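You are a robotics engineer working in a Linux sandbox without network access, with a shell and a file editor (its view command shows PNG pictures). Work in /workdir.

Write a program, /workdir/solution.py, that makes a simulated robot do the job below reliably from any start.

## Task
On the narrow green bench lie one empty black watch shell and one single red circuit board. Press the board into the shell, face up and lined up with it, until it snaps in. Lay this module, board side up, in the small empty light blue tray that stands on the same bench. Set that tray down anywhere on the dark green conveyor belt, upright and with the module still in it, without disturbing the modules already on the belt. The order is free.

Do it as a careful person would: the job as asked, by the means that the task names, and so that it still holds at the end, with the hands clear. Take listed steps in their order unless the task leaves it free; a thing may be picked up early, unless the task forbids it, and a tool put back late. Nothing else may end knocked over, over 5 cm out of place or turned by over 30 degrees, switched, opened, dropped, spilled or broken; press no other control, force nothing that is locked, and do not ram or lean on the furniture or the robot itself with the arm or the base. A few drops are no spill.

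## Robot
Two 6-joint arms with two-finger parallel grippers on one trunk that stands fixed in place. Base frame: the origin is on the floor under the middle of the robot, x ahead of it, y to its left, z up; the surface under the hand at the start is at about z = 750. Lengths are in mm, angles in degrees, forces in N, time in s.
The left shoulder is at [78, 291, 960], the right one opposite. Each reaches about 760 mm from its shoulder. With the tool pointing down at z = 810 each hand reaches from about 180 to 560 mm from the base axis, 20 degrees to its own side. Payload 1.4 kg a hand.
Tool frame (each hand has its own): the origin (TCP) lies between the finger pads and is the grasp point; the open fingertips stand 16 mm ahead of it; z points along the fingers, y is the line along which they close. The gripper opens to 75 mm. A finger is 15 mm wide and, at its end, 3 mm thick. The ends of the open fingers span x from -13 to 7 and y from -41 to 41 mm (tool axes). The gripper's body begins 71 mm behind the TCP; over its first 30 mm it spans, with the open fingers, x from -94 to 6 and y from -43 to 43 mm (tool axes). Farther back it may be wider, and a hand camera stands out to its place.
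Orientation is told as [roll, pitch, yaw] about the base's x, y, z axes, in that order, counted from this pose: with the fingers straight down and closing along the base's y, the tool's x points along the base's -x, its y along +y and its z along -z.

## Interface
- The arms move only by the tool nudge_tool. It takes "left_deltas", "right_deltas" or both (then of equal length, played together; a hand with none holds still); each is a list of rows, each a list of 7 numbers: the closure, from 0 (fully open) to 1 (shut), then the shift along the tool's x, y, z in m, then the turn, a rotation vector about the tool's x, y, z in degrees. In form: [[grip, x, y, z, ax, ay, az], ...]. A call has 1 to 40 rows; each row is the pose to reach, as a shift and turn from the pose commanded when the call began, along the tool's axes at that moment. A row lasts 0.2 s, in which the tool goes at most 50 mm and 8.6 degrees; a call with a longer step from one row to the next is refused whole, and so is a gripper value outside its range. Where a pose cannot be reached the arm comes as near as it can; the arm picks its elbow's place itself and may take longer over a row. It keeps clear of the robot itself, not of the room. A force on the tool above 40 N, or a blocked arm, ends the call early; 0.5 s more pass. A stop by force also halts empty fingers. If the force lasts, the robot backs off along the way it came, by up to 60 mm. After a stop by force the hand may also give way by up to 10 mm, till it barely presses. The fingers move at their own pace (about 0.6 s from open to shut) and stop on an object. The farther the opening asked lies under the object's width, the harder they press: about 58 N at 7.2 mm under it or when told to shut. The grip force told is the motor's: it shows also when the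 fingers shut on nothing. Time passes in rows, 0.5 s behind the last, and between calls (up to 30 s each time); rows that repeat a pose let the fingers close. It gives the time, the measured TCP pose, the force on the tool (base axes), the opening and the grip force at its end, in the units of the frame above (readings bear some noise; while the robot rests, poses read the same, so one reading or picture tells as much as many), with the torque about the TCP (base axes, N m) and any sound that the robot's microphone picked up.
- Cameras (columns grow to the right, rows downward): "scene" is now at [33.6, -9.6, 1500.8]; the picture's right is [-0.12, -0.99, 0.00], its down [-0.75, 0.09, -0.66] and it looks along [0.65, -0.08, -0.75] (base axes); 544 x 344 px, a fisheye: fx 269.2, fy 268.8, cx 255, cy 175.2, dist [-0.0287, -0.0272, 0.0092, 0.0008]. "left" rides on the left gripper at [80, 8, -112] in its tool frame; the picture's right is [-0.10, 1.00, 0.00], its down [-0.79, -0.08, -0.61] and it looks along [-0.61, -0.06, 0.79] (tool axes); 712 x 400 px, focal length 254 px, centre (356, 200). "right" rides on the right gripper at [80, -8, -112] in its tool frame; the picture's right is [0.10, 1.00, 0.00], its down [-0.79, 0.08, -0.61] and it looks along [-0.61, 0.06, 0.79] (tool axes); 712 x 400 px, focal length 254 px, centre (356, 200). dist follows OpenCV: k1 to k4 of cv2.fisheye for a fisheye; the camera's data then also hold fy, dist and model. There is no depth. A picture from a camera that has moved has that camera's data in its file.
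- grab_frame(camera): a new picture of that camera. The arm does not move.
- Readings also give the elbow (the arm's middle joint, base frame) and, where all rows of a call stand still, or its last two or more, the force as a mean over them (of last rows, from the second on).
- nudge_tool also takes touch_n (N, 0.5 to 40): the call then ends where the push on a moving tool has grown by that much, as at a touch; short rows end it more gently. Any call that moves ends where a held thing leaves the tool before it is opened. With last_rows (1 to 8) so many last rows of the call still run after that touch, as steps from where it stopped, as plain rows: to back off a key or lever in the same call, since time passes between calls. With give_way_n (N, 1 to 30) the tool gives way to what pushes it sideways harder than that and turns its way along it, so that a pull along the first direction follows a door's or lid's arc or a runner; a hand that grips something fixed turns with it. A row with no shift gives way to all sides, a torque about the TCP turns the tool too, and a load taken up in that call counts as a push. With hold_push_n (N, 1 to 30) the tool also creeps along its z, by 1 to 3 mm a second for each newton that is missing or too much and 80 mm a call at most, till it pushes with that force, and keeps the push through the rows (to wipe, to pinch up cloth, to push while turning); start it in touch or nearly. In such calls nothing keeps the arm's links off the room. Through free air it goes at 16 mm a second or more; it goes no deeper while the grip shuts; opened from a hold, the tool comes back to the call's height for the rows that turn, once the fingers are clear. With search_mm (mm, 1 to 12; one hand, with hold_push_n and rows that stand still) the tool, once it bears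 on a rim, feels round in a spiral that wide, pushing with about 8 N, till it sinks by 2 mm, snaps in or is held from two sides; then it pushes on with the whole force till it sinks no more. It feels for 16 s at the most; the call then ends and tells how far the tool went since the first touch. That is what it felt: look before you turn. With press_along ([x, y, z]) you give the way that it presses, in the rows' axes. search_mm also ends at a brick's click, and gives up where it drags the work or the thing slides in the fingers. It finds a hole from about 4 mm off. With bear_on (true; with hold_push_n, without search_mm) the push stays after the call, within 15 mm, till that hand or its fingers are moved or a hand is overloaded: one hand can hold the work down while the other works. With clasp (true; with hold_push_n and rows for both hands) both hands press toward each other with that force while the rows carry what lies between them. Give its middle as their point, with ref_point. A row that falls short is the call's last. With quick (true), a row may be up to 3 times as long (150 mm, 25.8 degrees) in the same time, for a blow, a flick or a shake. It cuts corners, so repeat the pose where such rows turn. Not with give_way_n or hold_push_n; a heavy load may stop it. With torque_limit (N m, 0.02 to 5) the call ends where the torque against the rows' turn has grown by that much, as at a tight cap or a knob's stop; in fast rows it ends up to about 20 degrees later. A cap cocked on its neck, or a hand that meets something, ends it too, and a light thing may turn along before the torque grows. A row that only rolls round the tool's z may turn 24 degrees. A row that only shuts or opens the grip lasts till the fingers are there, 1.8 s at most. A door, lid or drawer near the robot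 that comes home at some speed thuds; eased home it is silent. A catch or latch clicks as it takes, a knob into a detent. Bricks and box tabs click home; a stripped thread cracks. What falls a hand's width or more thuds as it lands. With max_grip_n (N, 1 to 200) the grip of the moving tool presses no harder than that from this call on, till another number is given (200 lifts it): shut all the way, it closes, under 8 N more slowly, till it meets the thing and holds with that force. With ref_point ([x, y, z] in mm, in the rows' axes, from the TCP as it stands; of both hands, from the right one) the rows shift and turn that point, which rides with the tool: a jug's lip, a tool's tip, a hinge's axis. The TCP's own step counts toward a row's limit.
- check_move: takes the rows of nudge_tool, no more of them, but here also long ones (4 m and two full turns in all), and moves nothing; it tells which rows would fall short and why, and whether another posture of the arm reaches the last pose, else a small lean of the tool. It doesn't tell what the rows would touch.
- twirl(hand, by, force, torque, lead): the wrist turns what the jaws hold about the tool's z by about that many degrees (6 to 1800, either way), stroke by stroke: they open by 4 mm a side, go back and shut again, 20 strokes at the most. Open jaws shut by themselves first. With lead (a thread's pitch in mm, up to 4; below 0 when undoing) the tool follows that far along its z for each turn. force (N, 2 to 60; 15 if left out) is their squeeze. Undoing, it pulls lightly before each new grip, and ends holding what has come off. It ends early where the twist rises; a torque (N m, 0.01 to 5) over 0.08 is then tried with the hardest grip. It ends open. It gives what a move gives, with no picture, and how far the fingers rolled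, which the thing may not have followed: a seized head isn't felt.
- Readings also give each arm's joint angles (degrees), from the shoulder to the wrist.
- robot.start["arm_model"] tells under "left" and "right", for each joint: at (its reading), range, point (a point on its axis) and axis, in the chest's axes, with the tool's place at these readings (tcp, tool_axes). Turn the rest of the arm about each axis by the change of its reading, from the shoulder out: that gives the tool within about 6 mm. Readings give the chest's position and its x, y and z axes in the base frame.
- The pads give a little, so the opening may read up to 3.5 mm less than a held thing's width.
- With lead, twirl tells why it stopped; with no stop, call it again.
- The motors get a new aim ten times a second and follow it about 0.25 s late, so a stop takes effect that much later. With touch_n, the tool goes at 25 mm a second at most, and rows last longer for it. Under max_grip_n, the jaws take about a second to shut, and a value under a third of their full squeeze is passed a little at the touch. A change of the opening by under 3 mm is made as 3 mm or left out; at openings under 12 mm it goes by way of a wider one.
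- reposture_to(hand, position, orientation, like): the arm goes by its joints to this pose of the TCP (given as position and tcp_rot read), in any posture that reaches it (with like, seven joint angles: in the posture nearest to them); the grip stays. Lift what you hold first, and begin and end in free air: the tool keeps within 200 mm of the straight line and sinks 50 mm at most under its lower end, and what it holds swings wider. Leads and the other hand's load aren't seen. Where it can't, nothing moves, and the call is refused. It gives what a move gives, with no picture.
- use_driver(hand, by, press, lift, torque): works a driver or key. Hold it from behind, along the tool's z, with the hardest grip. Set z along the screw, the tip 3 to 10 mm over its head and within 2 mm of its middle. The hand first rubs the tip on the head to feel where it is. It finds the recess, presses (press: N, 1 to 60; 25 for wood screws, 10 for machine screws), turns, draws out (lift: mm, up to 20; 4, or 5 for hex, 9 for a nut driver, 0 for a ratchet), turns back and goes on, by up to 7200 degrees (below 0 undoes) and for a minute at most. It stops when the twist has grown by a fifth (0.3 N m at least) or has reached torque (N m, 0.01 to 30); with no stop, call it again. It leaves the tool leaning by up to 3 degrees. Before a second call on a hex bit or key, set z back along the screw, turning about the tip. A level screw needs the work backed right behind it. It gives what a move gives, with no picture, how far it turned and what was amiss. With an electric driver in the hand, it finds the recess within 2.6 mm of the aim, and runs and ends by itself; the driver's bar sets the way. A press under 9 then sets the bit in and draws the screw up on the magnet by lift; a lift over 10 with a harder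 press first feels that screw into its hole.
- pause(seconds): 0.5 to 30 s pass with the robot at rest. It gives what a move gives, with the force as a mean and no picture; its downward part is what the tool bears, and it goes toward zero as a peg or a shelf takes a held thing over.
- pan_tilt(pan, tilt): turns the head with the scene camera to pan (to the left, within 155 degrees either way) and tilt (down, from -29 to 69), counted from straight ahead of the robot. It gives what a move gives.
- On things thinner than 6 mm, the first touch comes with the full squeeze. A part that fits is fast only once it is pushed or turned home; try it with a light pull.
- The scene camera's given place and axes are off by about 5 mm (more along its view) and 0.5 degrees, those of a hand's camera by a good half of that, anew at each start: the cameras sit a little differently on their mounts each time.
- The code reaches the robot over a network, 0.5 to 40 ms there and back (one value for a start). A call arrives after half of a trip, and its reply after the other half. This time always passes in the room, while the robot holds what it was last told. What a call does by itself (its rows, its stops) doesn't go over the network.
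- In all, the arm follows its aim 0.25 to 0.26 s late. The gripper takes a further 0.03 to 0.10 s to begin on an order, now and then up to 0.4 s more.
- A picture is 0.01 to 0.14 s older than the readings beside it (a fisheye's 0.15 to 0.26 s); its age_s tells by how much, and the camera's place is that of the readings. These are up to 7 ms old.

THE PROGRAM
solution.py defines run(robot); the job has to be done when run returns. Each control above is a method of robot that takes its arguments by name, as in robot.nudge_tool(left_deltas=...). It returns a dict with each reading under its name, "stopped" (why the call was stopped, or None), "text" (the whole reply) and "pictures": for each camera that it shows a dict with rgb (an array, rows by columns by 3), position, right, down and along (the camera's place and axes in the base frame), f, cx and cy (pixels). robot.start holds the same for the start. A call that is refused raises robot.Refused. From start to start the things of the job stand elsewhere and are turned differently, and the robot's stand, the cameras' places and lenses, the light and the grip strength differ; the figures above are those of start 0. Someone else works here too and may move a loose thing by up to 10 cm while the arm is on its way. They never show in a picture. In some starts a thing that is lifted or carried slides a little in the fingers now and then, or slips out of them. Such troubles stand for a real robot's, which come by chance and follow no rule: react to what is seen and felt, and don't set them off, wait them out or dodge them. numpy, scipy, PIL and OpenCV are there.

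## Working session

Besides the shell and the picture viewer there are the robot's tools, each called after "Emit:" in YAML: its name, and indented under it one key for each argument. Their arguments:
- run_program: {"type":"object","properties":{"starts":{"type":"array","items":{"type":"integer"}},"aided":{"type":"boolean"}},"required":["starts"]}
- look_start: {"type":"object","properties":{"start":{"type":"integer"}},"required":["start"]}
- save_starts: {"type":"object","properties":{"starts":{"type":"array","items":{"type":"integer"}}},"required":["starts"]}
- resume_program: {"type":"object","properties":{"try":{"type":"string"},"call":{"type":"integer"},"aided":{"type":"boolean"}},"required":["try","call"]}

Start 0 reads:
t: 0.0
left_position: [299.4, 148.0, 954.3]
left_tcp_rot: [-0.2, 0.1, 0.1]
left_force: [0.3, 0.9, 0.4]
left_ft_torque: [-0.02, 0.01, -0.03]
left_finger_gap: 74.9
left_grasp_force: 0.1
left_joint angles: [28.1, 11.0, 0.0, 98.3, 70.7, 89.7, 28.2]
left_elbow: [121.9, 267.1, 1218.9]
right_position: [307.8, -125.6, 998.5]
right_tcp_rot: [0.4, 0.1, 0.2]
right_force: [0.3, -0.2, 0.4]
right_ft_torque: [-0.01, 0.0, 0.0]
right_finger_gap: 74.9
right_grasp_force: 0.1
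right_joint angles: [30.6, 15.0, 0.0, 83.3, 81.5, 89.6, 30.4]
right_elbow: [136.0, -255.2, 1215.0]
chest position: [0.1, -0.0, 960.0]
chest axes: [[1.0, 0.0, 0.0], [0.0, 1.0, 0.0], [0.0, 0.0, 1.0]]
head pan, tilt: [-6.8, 49.0]
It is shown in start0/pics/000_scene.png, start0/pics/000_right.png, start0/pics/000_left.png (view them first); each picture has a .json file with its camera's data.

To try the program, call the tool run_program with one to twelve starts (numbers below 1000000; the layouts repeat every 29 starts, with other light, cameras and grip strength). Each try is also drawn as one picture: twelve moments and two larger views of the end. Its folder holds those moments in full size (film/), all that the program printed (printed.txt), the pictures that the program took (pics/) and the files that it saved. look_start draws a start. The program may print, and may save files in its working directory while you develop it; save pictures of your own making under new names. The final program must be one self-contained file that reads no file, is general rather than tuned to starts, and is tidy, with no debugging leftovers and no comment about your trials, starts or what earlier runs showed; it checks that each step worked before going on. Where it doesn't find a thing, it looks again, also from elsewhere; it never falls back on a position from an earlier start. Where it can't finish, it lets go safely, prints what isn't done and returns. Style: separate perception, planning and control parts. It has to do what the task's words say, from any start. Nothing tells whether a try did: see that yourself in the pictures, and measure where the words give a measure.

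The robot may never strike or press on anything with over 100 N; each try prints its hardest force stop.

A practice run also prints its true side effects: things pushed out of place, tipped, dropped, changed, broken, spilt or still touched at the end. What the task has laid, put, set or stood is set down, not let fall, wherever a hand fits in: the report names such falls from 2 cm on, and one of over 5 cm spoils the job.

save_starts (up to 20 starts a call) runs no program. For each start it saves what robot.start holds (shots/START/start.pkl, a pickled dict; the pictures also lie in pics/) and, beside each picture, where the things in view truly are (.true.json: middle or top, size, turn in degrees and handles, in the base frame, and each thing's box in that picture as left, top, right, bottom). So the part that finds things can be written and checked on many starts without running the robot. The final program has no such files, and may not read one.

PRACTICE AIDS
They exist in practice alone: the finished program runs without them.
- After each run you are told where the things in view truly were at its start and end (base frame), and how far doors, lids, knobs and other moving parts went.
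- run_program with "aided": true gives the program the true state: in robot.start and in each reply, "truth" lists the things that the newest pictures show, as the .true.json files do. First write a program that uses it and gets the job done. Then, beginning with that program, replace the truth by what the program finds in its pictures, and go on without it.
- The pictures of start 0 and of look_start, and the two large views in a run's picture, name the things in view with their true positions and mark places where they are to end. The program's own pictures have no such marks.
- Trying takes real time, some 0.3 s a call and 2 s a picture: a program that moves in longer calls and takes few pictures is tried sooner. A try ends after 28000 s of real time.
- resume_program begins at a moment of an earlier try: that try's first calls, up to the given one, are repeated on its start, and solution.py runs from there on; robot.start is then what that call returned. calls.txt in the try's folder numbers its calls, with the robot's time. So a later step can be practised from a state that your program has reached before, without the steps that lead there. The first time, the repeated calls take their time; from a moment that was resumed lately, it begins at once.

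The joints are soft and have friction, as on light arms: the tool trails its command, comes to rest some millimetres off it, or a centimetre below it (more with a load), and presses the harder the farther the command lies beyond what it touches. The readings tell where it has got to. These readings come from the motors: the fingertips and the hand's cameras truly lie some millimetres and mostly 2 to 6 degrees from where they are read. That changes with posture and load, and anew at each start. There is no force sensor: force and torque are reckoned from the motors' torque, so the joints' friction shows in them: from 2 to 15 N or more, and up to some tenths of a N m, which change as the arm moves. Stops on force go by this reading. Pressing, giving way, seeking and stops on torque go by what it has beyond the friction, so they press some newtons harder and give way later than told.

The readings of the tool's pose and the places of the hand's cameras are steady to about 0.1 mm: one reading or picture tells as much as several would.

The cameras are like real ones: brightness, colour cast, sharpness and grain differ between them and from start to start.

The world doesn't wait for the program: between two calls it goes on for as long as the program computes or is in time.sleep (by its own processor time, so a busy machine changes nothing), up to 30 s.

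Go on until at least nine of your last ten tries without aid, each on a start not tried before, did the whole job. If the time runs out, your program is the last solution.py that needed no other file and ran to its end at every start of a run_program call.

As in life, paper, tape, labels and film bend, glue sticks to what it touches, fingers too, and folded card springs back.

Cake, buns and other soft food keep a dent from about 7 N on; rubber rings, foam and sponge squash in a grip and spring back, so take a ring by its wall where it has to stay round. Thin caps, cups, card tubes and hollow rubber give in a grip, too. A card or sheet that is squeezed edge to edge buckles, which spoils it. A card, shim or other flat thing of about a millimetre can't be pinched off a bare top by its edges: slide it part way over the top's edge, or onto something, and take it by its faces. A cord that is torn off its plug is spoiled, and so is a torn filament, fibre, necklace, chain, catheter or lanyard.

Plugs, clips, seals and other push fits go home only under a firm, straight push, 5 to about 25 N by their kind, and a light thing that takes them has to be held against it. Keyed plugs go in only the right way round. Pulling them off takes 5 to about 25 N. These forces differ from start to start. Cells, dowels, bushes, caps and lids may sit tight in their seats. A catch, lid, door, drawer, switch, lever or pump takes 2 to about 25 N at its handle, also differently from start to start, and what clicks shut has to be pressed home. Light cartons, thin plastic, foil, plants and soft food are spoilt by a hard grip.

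```bash
cd /workdir; ls -laR . | head -50; cat start0/pics/*.json; nproc; free -g; python3 -V; pip list 2>/dev/null
```

```text
.:
total 16
drwxr-xr-x  4 agent agent 4096 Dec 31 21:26 .
drwxr-xr-x 22 root  root  4096 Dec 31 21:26 ..
drwxr-xr-x  2 agent agent 4096 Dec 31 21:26 pics
drwxr-xr-x  3 agent agent 4096 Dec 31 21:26 start0

./pics:
total 8
drwxr-xr-x 2 agent agent 4096 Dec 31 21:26 .
drwxr-xr-x 4 agent agent 4096 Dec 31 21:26 ..

./start0:
total 12
drwxr-xr-x 3 agent agent 4096 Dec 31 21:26 .
drwxr-xr-x 4 agent agent 4096 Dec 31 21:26 ..
drwxr-xr-x 2 agent agent 4096 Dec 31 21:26 pics

./start0/pics:
total 1148
drwxr-xr-x 2 agent agent   4096 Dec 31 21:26 .
drwxr-xr-x 3 agent agent   4096 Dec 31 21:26 ..
-rw-r--r-- 1 agent agent    197 Jan  1  1970 000_left.json
-rw-r--r-- 1 agent agent 394688 Jan  1  1970 000_left.png
-rw-r--r-- 1 agent agent    196 Jan  1  1970 000_right.json
-rw-r--r-- 1 agent agent 457376 Jan  1  1970 000_right.png
-rw-r--r-- 1 agent agent    270 Jan  1  1970 000_scene.json
-rw-r--r-- 1 agent agent 297925 Jan  1  1970 000_scene.png
{"position": [217.9, 156.8, 1065.7], "right": [0.0971, 0.9952, -0.0055], "down": [0.7896, -0.0736, 0.6093], "along": [0.6059, -0.0635, -0.793], "f": 253.6, "cx": 356.0, "cy": 200.0, "age_s": 0.056}{"position": [228.8, -134.9, 1110.5], "right": [-0.1006, 0.9949, 0.0063], "down": [0.7891, 0.076, 0.6095], "along": [0.6059, 0.0663, -0.7927], "f": 253.6, "cx": 356.0, "cy": 200.0, "age_s": 0.029}{"position": [33.6, -9.6, 1500.8], "right": [-0.1191, -0.9929, 0.0], "down": [-0.7494, 0.0899, -0.656], "along": [0.6513, -0.0781, -0.7548], "f": 269.2, "cx": 255.0, "cy": 175.2, "fy": 268.8, "dist": [-0.0287, -0.0272, 0.0092, 0.0008], "model": "fisheye", "age_s": 0.17}2
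               total        used        free      shared  buff/cache   available
Mem:               3           0           3           0           0           3
Swap:              0           0           0
Python 3.13.15
```

View /workdir/start0/pics/000_scene.png

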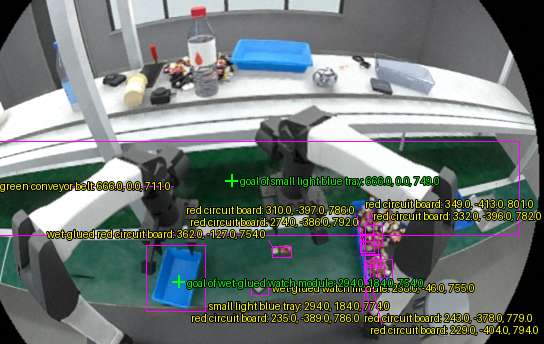

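View /workdir/start0/pics/000_right.png

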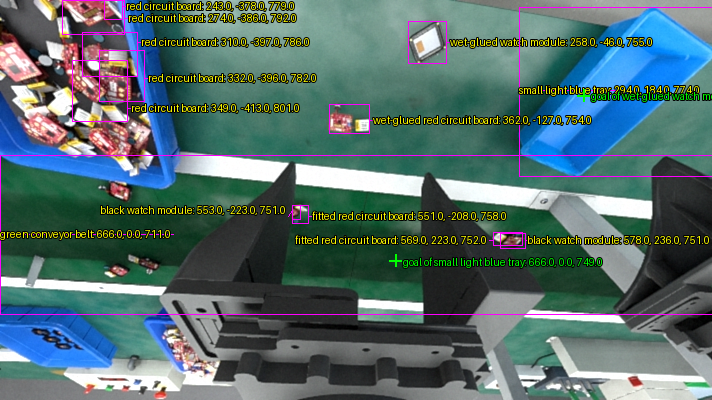

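View /workdir/start0/pics/000_left.png

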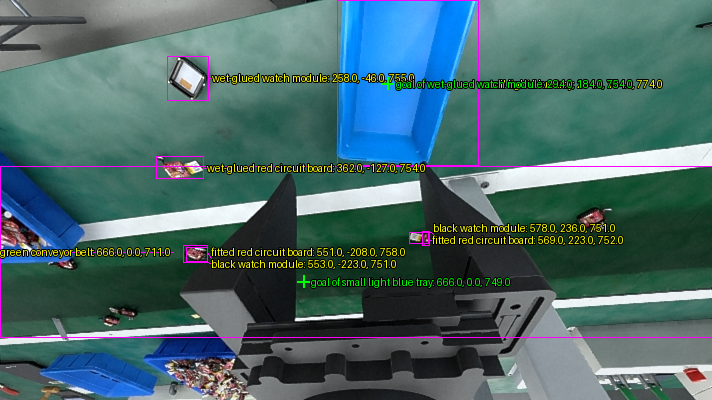

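Emit:
save_starts:
  starts: [0,1,2,3,4,5,6,7,8,9,10,11,12,13,14,15,16,17,18,19]

```text
shots/0: start.pkl, pics/000_scene.true.json, pics/000_right.true.json, pics/000_left.true.json
shots/1: start.pkl, pics/000_scene.true.json, pics/000_right.true.json, pics/000_left.true.json
shots/2: start.pkl, pics/000_scene.true.json, pics/000_right.true.json, pics/000_left.true.json
shots/3: start.pkl, pics/000_scene.true.json, pics/000_right.true.json, pics/000_left.true.json
shots/4: start.pkl, pics/000_scene.true.json, pics/000_right.true.json, pics/000_left.true.json
shots/5: start.pkl, pics/000_scene.true.json, pics/000_right.true.json, pics/000_left.true.json
shots/6: start.pkl, pics/000_scene.true.json, pics/000_right.true.json, pics/000_left.true.json
shots/7: start.pkl, pics/000_scene.true.json, pics/000_right.true.json, pics/000_left.true.json
shots/8: start.pkl, pics/000_scene.true.json, pics/000_right.true.json, pics/000_left.true.json
shots/9: start.pkl, pics/000_scene.true.json, pics/000_right.true.json, pics/000_left.true.json
shots/10: start.pkl, pics/000_scene.true.json, pics/000_right.true.json, pics/000_left.true.json
shots/11: start.pkl, pics/000_scene.true.json, pics/000_right.true.json, pics/000_left.true.json
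shots/12: start.pkl, pics/000_scene.true.json, pics/000_right.true.json, pics/000_left.true.json
shots/13: start.pkl, pics/000_scene.true.json, pics/000_right.true.json, pics/000_left.true.json
shots/14: start.pkl, pics/000_scene.true.json, pics/000_right.true.json, pics/000_left.true.json
shots/15: start.pkl, pics/000_scene.true.json, pics/000_right.true.json, pics/000_left.true.json
shots/16: start.pkl, pics/000_scene.true.json, pics/000_right.true.json, pics/000_left.true.json
shots/17: start.pkl, pics/000_scene.true.json, pics/000_right.true.json, pics/000_left.true.json
shots/18: start.pkl, pics/000_scene.true.json, pics/000_right.true.json, pics/000_left.true.json
shots/19: start.pkl, pics/000_scene.true.json, pics/000_right.true.json, pics/000_left.true.json
```

Emit:
look_start:
  start: 1

```text
t: 0.0
left_position: [314.6, 108.3, 955.2]
left_tcp_rot: [-0.6, 0.0, -0.2]
left_force: [-0.4, 0.5, 0.5]
left_ft_torque: [0.0, 0.02, 0.01]
left_finger_gap: 75.0
left_grasp_force: 0.1
left_joint angles: [32.5, 18.1, 0.0, 89.1, 72.5, 89.5, 32.3]
left_elbow: [146.0, 245.0, 1211.2]
right_position: [309.8, -122.4, 955.0]
right_tcp_rot: [0.8, -0.2, -0.1]
right_force: [-0.1, 0.3, 0.0]
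right_ft_torque: [0.06, 0.01, -0.01]
right_finger_gap: 75.0
right_grasp_force: 0.1
right_joint angles: [30.9, 15.3, 0.0, 92.9, 71.3, 89.4, 31.0]
right_elbow: [137.2, -253.8, 1215.0]
chest position: [0.1, 0.1, 960.1]
chest axes: [[1.0, 0.0, 0.0], [0.0, 1.0, 0.0], [0.0, 0.0, 1.0]]
head pan, tilt: [40.7, 68.8]
pictures: runs/002_start1/pics/000_scene.png, runs/002_start1/pics/000_right.png, runs/002_start1/pics/000_left.png
```

Emit:
save_starts:
  starts: [20,21,22,23,24,25,26,27,28,29,30,31]

```text
shots/20: start.pkl, pics/000_scene.true.json, pics/000_right.true.json, pics/000_left.true.json
shots/21: start.pkl, pics/000_scene.true.json, pics/000_right.true.json, pics/000_left.true.json
shots/22: start.pkl, pics/000_scene.true.json, pics/000_right.true.json, pics/000_left.true.json
shots/23: start.pkl, pics/000_scene.true.json, pics/000_right.true.json, pics/000_left.true.json
shots/24: start.pkl, pics/000_scene.true.json, pics/000_right.true.json, pics/000_left.true.json
shots/25: start.pkl, pics/000_scene.true.json, pics/000_right.true.json, pics/000_left.true.json
shots/26: start.pkl, pics/000_scene.true.json, pics/000_right.true.json, pics/000_left.true.json
shots/27: start.pkl, pics/000_scene.true.json, pics/000_right.true.json, pics/000_left.true.json
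shots/28: start.pkl, pics/000_scene.true.json, pics/000_right.true.json, pics/000_left.true.json
shots/29: start.pkl, pics/000_scene.true.json, pics/000_right.true.json, pics/000_left.true.json
shots/30: start.pkl, pics/000_scene.true.json, pics/000_right.true.json, pics/000_left.true.json
shots/31: start.pkl, pics/000_scene.true.json, pics/000_right.true.json, pics/000_left.true.json
```

```bash
cd /workdir; ls shots/0 shots/0/pics; for c in scene right left; do echo $c; cat shots/0/pics/000_$c.true.json; echo; done; python3 -c "
import pickle
s=pickle.load(open('shots/0/start.pkl','rb'))
for k,v in s.items():
    if k=='pictures':
        for c,p in v.items():
            print(c,{a:(b if a!='rgb' else b.shape) for a,b in p.items()})
    else: print(k,repr(v))
"; python3 -c "import cv2,scipy,numpy,PIL;print(cv2.__version__,scipy.__version__,numpy.__version__,PIL.__version__)"; python3 -c "import matplotlib"; python3 -c "import torch"; python3 -c "import sklearn"; which gcc
```

```text
shots/0:
pics
start.pkl

shots/0/pics:
000_left.json
000_left.png
000_left.true.json
000_right.json
000_right.png
000_right.true.json
000_scene.json
000_scene.png
000_scene.true.json
scene
{"time_s": 0.0, "things": [{"name": "wet-glued watch module", "centre": [258.0, -46.0, 755.0], "size": [39.0, 33.0, 9.0], "yaw": 126.0, "tilt": 0, "foot_top_z": [750.0, 759.0], "box": [251, 280, 268, 295]}, {"name": "small light blue tray", "top": [294.0, 184.0, 754.0], "size": [140.0, 76.0], "yaw": 165.0}, {"name": "small light blue tray", "centre": [294.0, 184.0, 774.0], "size": [176.0, 112.0, 48.0], "yaw": 165.0, "tilt": 0, "foot_top_z": [750.0, 798.0], "box": [146, 245, 205, 311]}, {"name": "green conveyor belt", "centre": [666.0, 0.0, 711.0], "size": [3600.0, 353.0, 70.0], "yaw": 90.0, "tilt": 0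, "foot_top_z": [676.0, 746.0], "box": [-31, 141, 519, 235]}, {"name": "wet-glued red circuit board", "centre": [362.0, -127.0, 754.0], "size": [58.0, 41.0, 10.0], "yaw": 90.0, "tilt": 2, "foot_top_z": [748.0, 760.0], "box": [272, 246, 291, 257]}, {"name": "red circuit board", "centre": [274.0, -386.0, 792.0], "size": [47.0, 41.0, 21.0], "yaw": 118.0, "tilt": 36, "foot_top_z": [767.0, 817.0], "box": [365, 254, 381, 267]}, {"name": "red circuit board", "centre": [243.0, -378.0, 779.0], "size": [58.0, 41.0, 10.0], "yaw": 26.0, "tilt": 20, "foot_top_z": [767.0, 792.0], "box": [364, 260, 377, 279]}, {"name": "red circuit board", "centre": [235.0, -389.0, 786.0], "size": [54.0, 39.0, 22.0], "yaw": 68.0, "tilt": 134, "foot_top_z": [758.0, 813.0], "box": [366, 265, 384, 281]}, {"name": "red circuit board", "centre": [332.0, -396.0, 782.0], "size": [54.0, 39.0, 22.0], "yaw": 158.0, "tilt": 157, "foot_top_z": [762.0, 801.0], "box": [360, 234, 374, 252]}, {"name": "red circuit board", "centre": [310.0, -397.0, 786.0], "size": [55.0, 42.0, 21.0], "yaw": 84.0, "tilt": 31, "foot_top_z": [759.0, 813.0], "box": [361, 241, 378, 255]}, {"name": "fitted red circuit board", "centre": [569.0, 223.0, 752.0], "size": [60.0, 41.0, 10.0], "yaw": -94.0, "tilt": 0, "foot_top_z": [747.0, 757.0]}, {"name": "fitted red circuit board", "centre": [551.0, -208.0, 758.0], "size": [59.0, 41.0, 16.0], "yaw": 125.0, "tilt": 0, "foot_top_z": [750.0, 765.0]}, {"name": "red circuit board", "centre": [349.0, -413.0, 801.0], "size": [62.0, 48.0, 10.0], "yaw": 38.0, "tilt": 171, "foot_top_z": [790.0, 812.0], "box": [365, 225, 382, 245]}, {"name": "black watch module", "centre": [578.0, 236.0, 751.0], "size": [39.0, 33.0, 9.0], "yaw": -94.0, "tilt": 0, "foot_top_z": [746.0, 755.0]}, {"name": "red circuit board",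 "centre": [229.0, -404.0, 794.0], "size": [61.0, 45.0, 17.0], "yaw": -158.0, "tilt": 20, "foot_top_z": [775.0, 813.0], "box": [370, 259, 392, 278]}, {"name": "black watch module", "centre": [553.0, -223.0, 751.0], "size": [39.0, 33.0, 9.0], "yaw": 125.0, "tilt": 0, "foot_top_z": [746.0, 755.0]}]}
right
{"time_s": 0.0, "things": [{"name": "wet-glued watch module", "centre": [258.0, -46.0, 755.0], "size": [39.0, 33.0, 9.0], "yaw": 126.0, "tilt": 0, "foot_top_z": [750.0, 759.0], "box": [408, 21, 446, 63]}, {"name": "small light blue tray", "top": [294.0, 184.0, 754.0], "size": [140.0, 76.0], "yaw": 165.0}, {"name": "small light blue tray", "centre": [294.0, 184.0, 774.0], "size": [176.0, 112.0, 48.0], "yaw": 165.0, "tilt": 0, "foot_top_z": [750.0, 798.0], "box": [519, 7, 712, 176]}, {"name": "green conveyor belt", "centre": [666.0, 0.0, 711.0], "size": [3600.0, 353.0, 70.0], "yaw": 90.0, "tilt": 0, "foot_top_z": [676.0, 746.0], "box": [0, 155, 712, 314]}, {"name": "wet-glued red circuit board", "centre": [362.0, -127.0, 754.0], "size": [58.0, 41.0, 10.0], "yaw": 90.0, "tilt": 2, "foot_top_z": [748.0, 760.0], "box": [329, 104, 369, 133]}, {"name": "red circuit board", "centre": [274.0, -386.0, 792.0], "size": [47.0, 41.0, 21.0], "yaw": 118.0, "tilt": 36, "foot_top_z": [767.0, 817.0], "box": [62, 0, 124, 34]}, {"name": "red circuit board", "centre": [243.0, -378.0, 779.0], "size": [58.0, 41.0, 10.0], "yaw": 26.0, "tilt": 20, "foot_top_z": [767.0, 792.0], "box": [104, 0, 122, 19]}, {"name": "red circuit board", "centre": [235.0, -389.0, 786.0], "size": [54.0, 39.0, 22.0], "yaw": 68.0, "tilt": 134, "foot_top_z": [758.0, 813.0]}, {"name": "red circuit board", "centre": [332.0, -396.0, 782.0], "size": [54.0, 39.0, 22.0], "yaw": 158.0, "tilt": 157, "foot_top_z": [762.0, 801.0], "box":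 [99, 50, 144, 101]}, {"name": "red circuit board", "centre": [310.0, -397.0, 786.0], "size": [55.0, 42.0, 21.0], "yaw": 84.0, "tilt": 31, "foot_top_z": [759.0, 813.0], "box": [82, 32, 137, 76]}, {"name": "fitted red circuit board", "centre": [569.0, 223.0, 752.0], "size": [60.0, 41.0, 10.0], "yaw": -94.0, "tilt": 0, "foot_top_z": [747.0, 757.0], "box": [493, 232, 522, 245]}, {"name": "fitted red circuit board", "centre": [551.0, -208.0, 758.0], "size": [59.0, 41.0, 16.0], "yaw": 125.0, "tilt": 0, "foot_top_z": [750.0, 765.0], "box": [292, 205, 308, 223]}, {"name": "red circuit board", "centre": [349.0, -413.0, 801.0], "size": [62.0, 48.0, 10.0], "yaw": 38.0, "tilt": 171, "foot_top_z": [790.0, 812.0], "box": [72, 60, 127, 121]}, {"name": "black watch module", "centre": [578.0, 236.0, 751.0], "size": [39.0, 33.0, 9.0], "yaw": -94.0, "tilt": 0, "foot_top_z": [746.0, 755.0], "box": [500, 233, 525, 248]}, {"name": "red circuit board", "centre": [229.0, -404.0, 794.0], "size": [61.0, 45.0, 17.0], "yaw": -158.0, "tilt": 20, "foot_top_z": [775.0, 813.0]}, {"name": "black watch module", "centre": [553.0, -223.0, 751.0], "size": [39.0, 33.0, 9.0], "yaw": 125.0, "tilt": 0, "foot_top_z": [746.0, 755.0], "box": [292, 205, 300, 219]}]}
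left
{"time_s": 0.0, "things": [{"name": "wet-glued watch module", "centre": [258.0, -46.0, 755.0], "size": [39.0, 33.0, 9.0], "yaw": 126.0, "tilt": 0, "foot_top_z": [750.0, 759.0], "box": [167, 56, 208, 100]}, {"name": "small light blue tray", "top": [294.0, 184.0, 754.0], "size": [140.0, 76.0], "yaw": 165.0}, {"name": "small light blue tray", "centre": [294.0, 184.0, 774.0], "size": [176.0, 112.0, 48.0], "yaw": 165.0, "tilt": 0, "foot_top_z": [750.0, 798.0], "box": [337, 0, 478, 165]}, {"name": "green conveyor belt", "centre": [666.0, 0.0, 711.0], "size": [3600.0, 353.0, 70.0], "yaw": 90.0, "tilt": 0, "foot_top_z": [676.0, 746.0], "box": [0, 166, 712, 337]}, {"name": "wet-glued red circuit board", "centre": [362.0, -127.0, 754.0], "size": [58.0, 41.0, 10.0], "yaw": 90.0, "tilt": 2, "foot_top_z": [748.0, 760.0], "box": [156, 156, 203, 178]}, {"name": "red circuit board", "centre": [274.0, -386.0, 792.0], "size": [47.0, 41.0, 21.0], "yaw": 118.0, "tilt": 36, "foot_top_z": [767.0, 817.0]}, {"name": "red circuit board", "centre": [243.0, -378.0, 779.0], "size": [58.0, 41.0, 10.0], "yaw": 26.0, "tilt": 20, "foot_top_z": [767.0, 792.0]}, {"name": "red circuit board", "centre": [235.0, -389.0, 786.0], "size": [54.0, 39.0, 22.0], "yaw": 68.0, "tilt": 134, "foot_top_z": [758.0, 813.0]}, {"name": "red circuit board", "centre": [332.0, -396.0, 782.0], "size": [54.0, 39.0, 22.0], "yaw": 158.0, "tilt": 157, "foot_top_z": [762.0, 801.0]}, {"name": "red circuit board", "centre": [310.0, -397.0, 786.0], "size": [55.0, 42.0, 21.0], "yaw": 84.0, "tilt": 31, "foot_top_z": [759.0, 813.0]}, {"name": "fitted red circuit board", "centre": [569.0, 223.0, 752.0], "size": [60.0, 41.0, 10.0], "yaw": -94.0, "tilt": 0, "foot_top_z": [747.0, 757.0], "box": [409, 232, 428, 243]}, {"name": "fitted red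 circuit board", "centre": [551.0, -208.0, 758.0], "size": [59.0, 41.0, 16.0], "yaw": 125.0, "tilt": 0, "foot_top_z": [750.0, 765.0], "box": [186, 247, 207, 261]}, {"name": "red circuit board", "centre": [349.0, -413.0, 801.0], "size": [62.0, 48.0, 10.0], "yaw": 38.0, "tilt": 171, "foot_top_z": [790.0, 812.0]}, {"name": "black watch module", "centre": [578.0, 236.0, 751.0], "size": [39.0, 33.0, 9.0], "yaw": -94.0, "tilt": 0, "foot_top_z": [746.0, 755.0], "box": [422, 231, 429, 245]}, {"name": "red circuit board", "centre": [229.0, -404.0, 794.0], "size": [61.0, 45.0, 17.0], "yaw": -158.0, "tilt": 20, "foot_top_z": [775.0, 813.0]}, {"name": "black watch module", "centre": [553.0, -223.0, 751.0], "size": [39.0, 33.0, 9.0], "yaw": 125.0, "tilt": 0, "foot_top_z": [746.0, 755.0], "box": [183, 245, 207, 262]}]}
stopped None
text 't: 0.0\nleft_position: [299.4, 148.0, 954.3]\nleft_tcp_rot: [-0.2, 0.1, 0.1]\nleft_force: [0.3, 0.9, 0.4]\nleft_ft_torque: [-0.02, 0.01, -0.03]\nleft_finger_gap: 74.9\nleft_grasp_force: 0.1\nleft_joint angles: [28.1, 11.0, 0.0, 98.3, 70.7, 89.7, 28.2]\nleft_elbow: [121.9, 267.1, 1218.9]\nright_position: [307.8, -125.6, 998.5]\nright_tcp_rot: [0.4, 0.1, 0.2]\nright_force: [0.3, -0.2, 0.4]\nright_ft_torque: [-0.01, 0.0, 0.0]\nright_finger_gap: 74.9\nright_grasp_force: 0.1\nright_joint angles: [30.6, 15.0, 0.0, 83.3, 81.5, 89.6, 30.4]\nright_elbow: [136.0, -255.2, 1215.0]\nchest position: [0.1, -0.0, 960.0]\nchest axes: [[1.0, 0.0, 0.0], [0.0, 1.0, 0.0], [0.0, 0.0, 1.0]]\nhead pan, tilt: [-6.8, 49.0]'
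t 0.0
left_position [299.4, 148.0, 954.3]
left_tcp_rot [-0.2, 0.1, 0.1]
left_force [0.3, 0.9, 0.4]
left_ft_torque [-0.02, 0.01, -0.03]
left_finger_gap 74.9
left_grasp_force 0.1
left_joint angles [28.1, 11.0, 0.0, 98.3, 70.7, 89.7, 28.2]
left_elbow [121.9, 267.1, 1218.9]
right_position [307.8, -125.6, 998.5]
right_tcp_rot [0.4, 0.1, 0.2]
right_force [0.3, -0.2, 0.4]
right_ft_torque [-0.01, 0.0, 0.0]
right_finger_gap 74.9
right_grasp_force 0.1
right_joint angles [30.6, 15.0, 0.0, 83.3, 81.5, 89.6, 30.4]
right_elbow [136.0, -255.2, 1215.0]
chest position [0.1, -0.0, 960.0]
chest axes [[1.0, 0.0, 0.0], [0.0, 1.0, 0.0], [0.0, 0.0, 1.0]]
head pan, tilt [-6.8, 49.0]
scene {'position': array([  33.6,   -9.6, 1500.8]), 'right': array([-0.1191, -0.9929,  0.    ]), 'down': array([-0.7494,  0.0899, -0.656 ]), 'along': array([ 0.6513, -0.0781, -0.7548]), 'f': 269.2, 'cx': 255.0, 'cy': 175.2, 'fy': 268.8, 'dist': array([-0.0287, -0.0272,  0.0092,  0.0008]), 'model': 'fisheye', 'age_s': 0.17, 'rgb': (344, 544, 3)}
right {'position': array([ 228.8, -134.9, 1110.5]), 'right': array([-0.1006,  0.9949,  0.0063]), 'down': array([0.7891, 0.076 , 0.6095]), 'along': array([ 0.6059,  0.0663, -0.7927]), 'f': 253.6, 'cx': 356.0, 'cy': 200.0, 'age_s': 0.029, 'rgb': (400, 712, 3)}
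left {'position': array([ 217.9,  156.8, 1065.7]), 'right': array([ 0.0971,  0.9952, -0.0055]), 'down': array([ 0.7896, -0.0736,  0.6093]), 'along': array([ 0.6059, -0.0635, -0.793 ]), 'f': 253.6, 'cx': 356.0, 'cy': 200.0, 'age_s': 0.056, 'rgb': (400, 712, 3)}
arm_model {'left': {'at': [28.1, 11.03, 0.0, 98.33, 70.66, 89.74, 28.15], 'range': [[-148.0, 173.0], [-88.0, 118.0], [0.0, 0.0], [2.0, 175.0], [-88.0, 88.0], [2.0, 178.0], [-118.0, 118.0]], 'point': [[60.0, 300.0, -40.9], [77.6, 290.6, 0.0], [77.6, 290.6, 0.0], [122.2, 266.8, 259.1], [343.6, 148.5, 234.5], [378.5, 130.0, 160.5], [343.5, 148.4, 125.2]], 'axis': [[0.0, 0.0, -1.0], [0.471, 0.8821, 0.0], [0.0, 0.0, 0.0], [0.471, 0.8821, 0.0], [0.471, 0.8821, 0.0], [0.8821, -0.471, -0.0005], [0.0026, 0.0038, 1.0]], 'slides': [False, False, False, False, False, False, False], 'tcp': [299.2, 147.9, -5.7], 'tool_axes': [[-1.0, -0.0009, 0.0026], [-0.0009, 1.0, -0.0038], [-0.0026, -0.0038, -1.0]]}, 'right': {'at': [30.64, 15.03, 0.0, 83.35, 81.52, 89.57, 30.44], 'range': [[-148.0, 173.0], [-88.0, 118.0], [0.0, 0.0], [2.0, 175.0], [-88.0, 88.0], [2.0, 178.0], [-118.0, 118.0]], 'point': [[60.0, -300.0, -40.9], [77.2, -289.8, 0.0], [77.2, -289.8, 0.0], [136.1, -254.9, 255.0], [352.2, -126.9, 278.6], [386.3, -106.7, 204.7], [352.2, -126.6, 169.3]], 'axis': [[0.0, 0.0, 1.0], [-0.5096, 0.8604, 0.0], [0.0, 0.0, 0.0], [-0.5096, 0.8604, 0.0], [-0.5096, 0.8604, 0.0], [-0.8604, -0.5096, -0.0017], [-0.0024, 0.0073, -1.0]], 'slides': [False, False, False, False, False, False, False], 'tcp': [307.9, -125.8, 38.4], 'tool_axes': [[-1.0, -0.0035, 0.0023], [-0.0035, 1.0, 0.0073], [-0.0024, 0.0073, -1.0]]}}
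4.12.0 1.16.1 2.3.5 12.3.0Traceback (most recent call last):
  File "<string>", line 1, in <module>
    import matplotlib
ModuleNotFoundError: No module named 'matplotlib'
Traceback (most recent call last):
  File "<string>", line 1, in <module>
    import torch
ModuleNotFoundError: No module named 'torch'
Traceback (most recent call last):
  File "<string>", line 1, in <module>
    import sklearn
ModuleNotFoundError: No module named 'sklearn'
which: no gcc in (/usr/local/sbin:/usr/local/bin:/usr/sbin:/usr/bin:/sbin:/bin)
```

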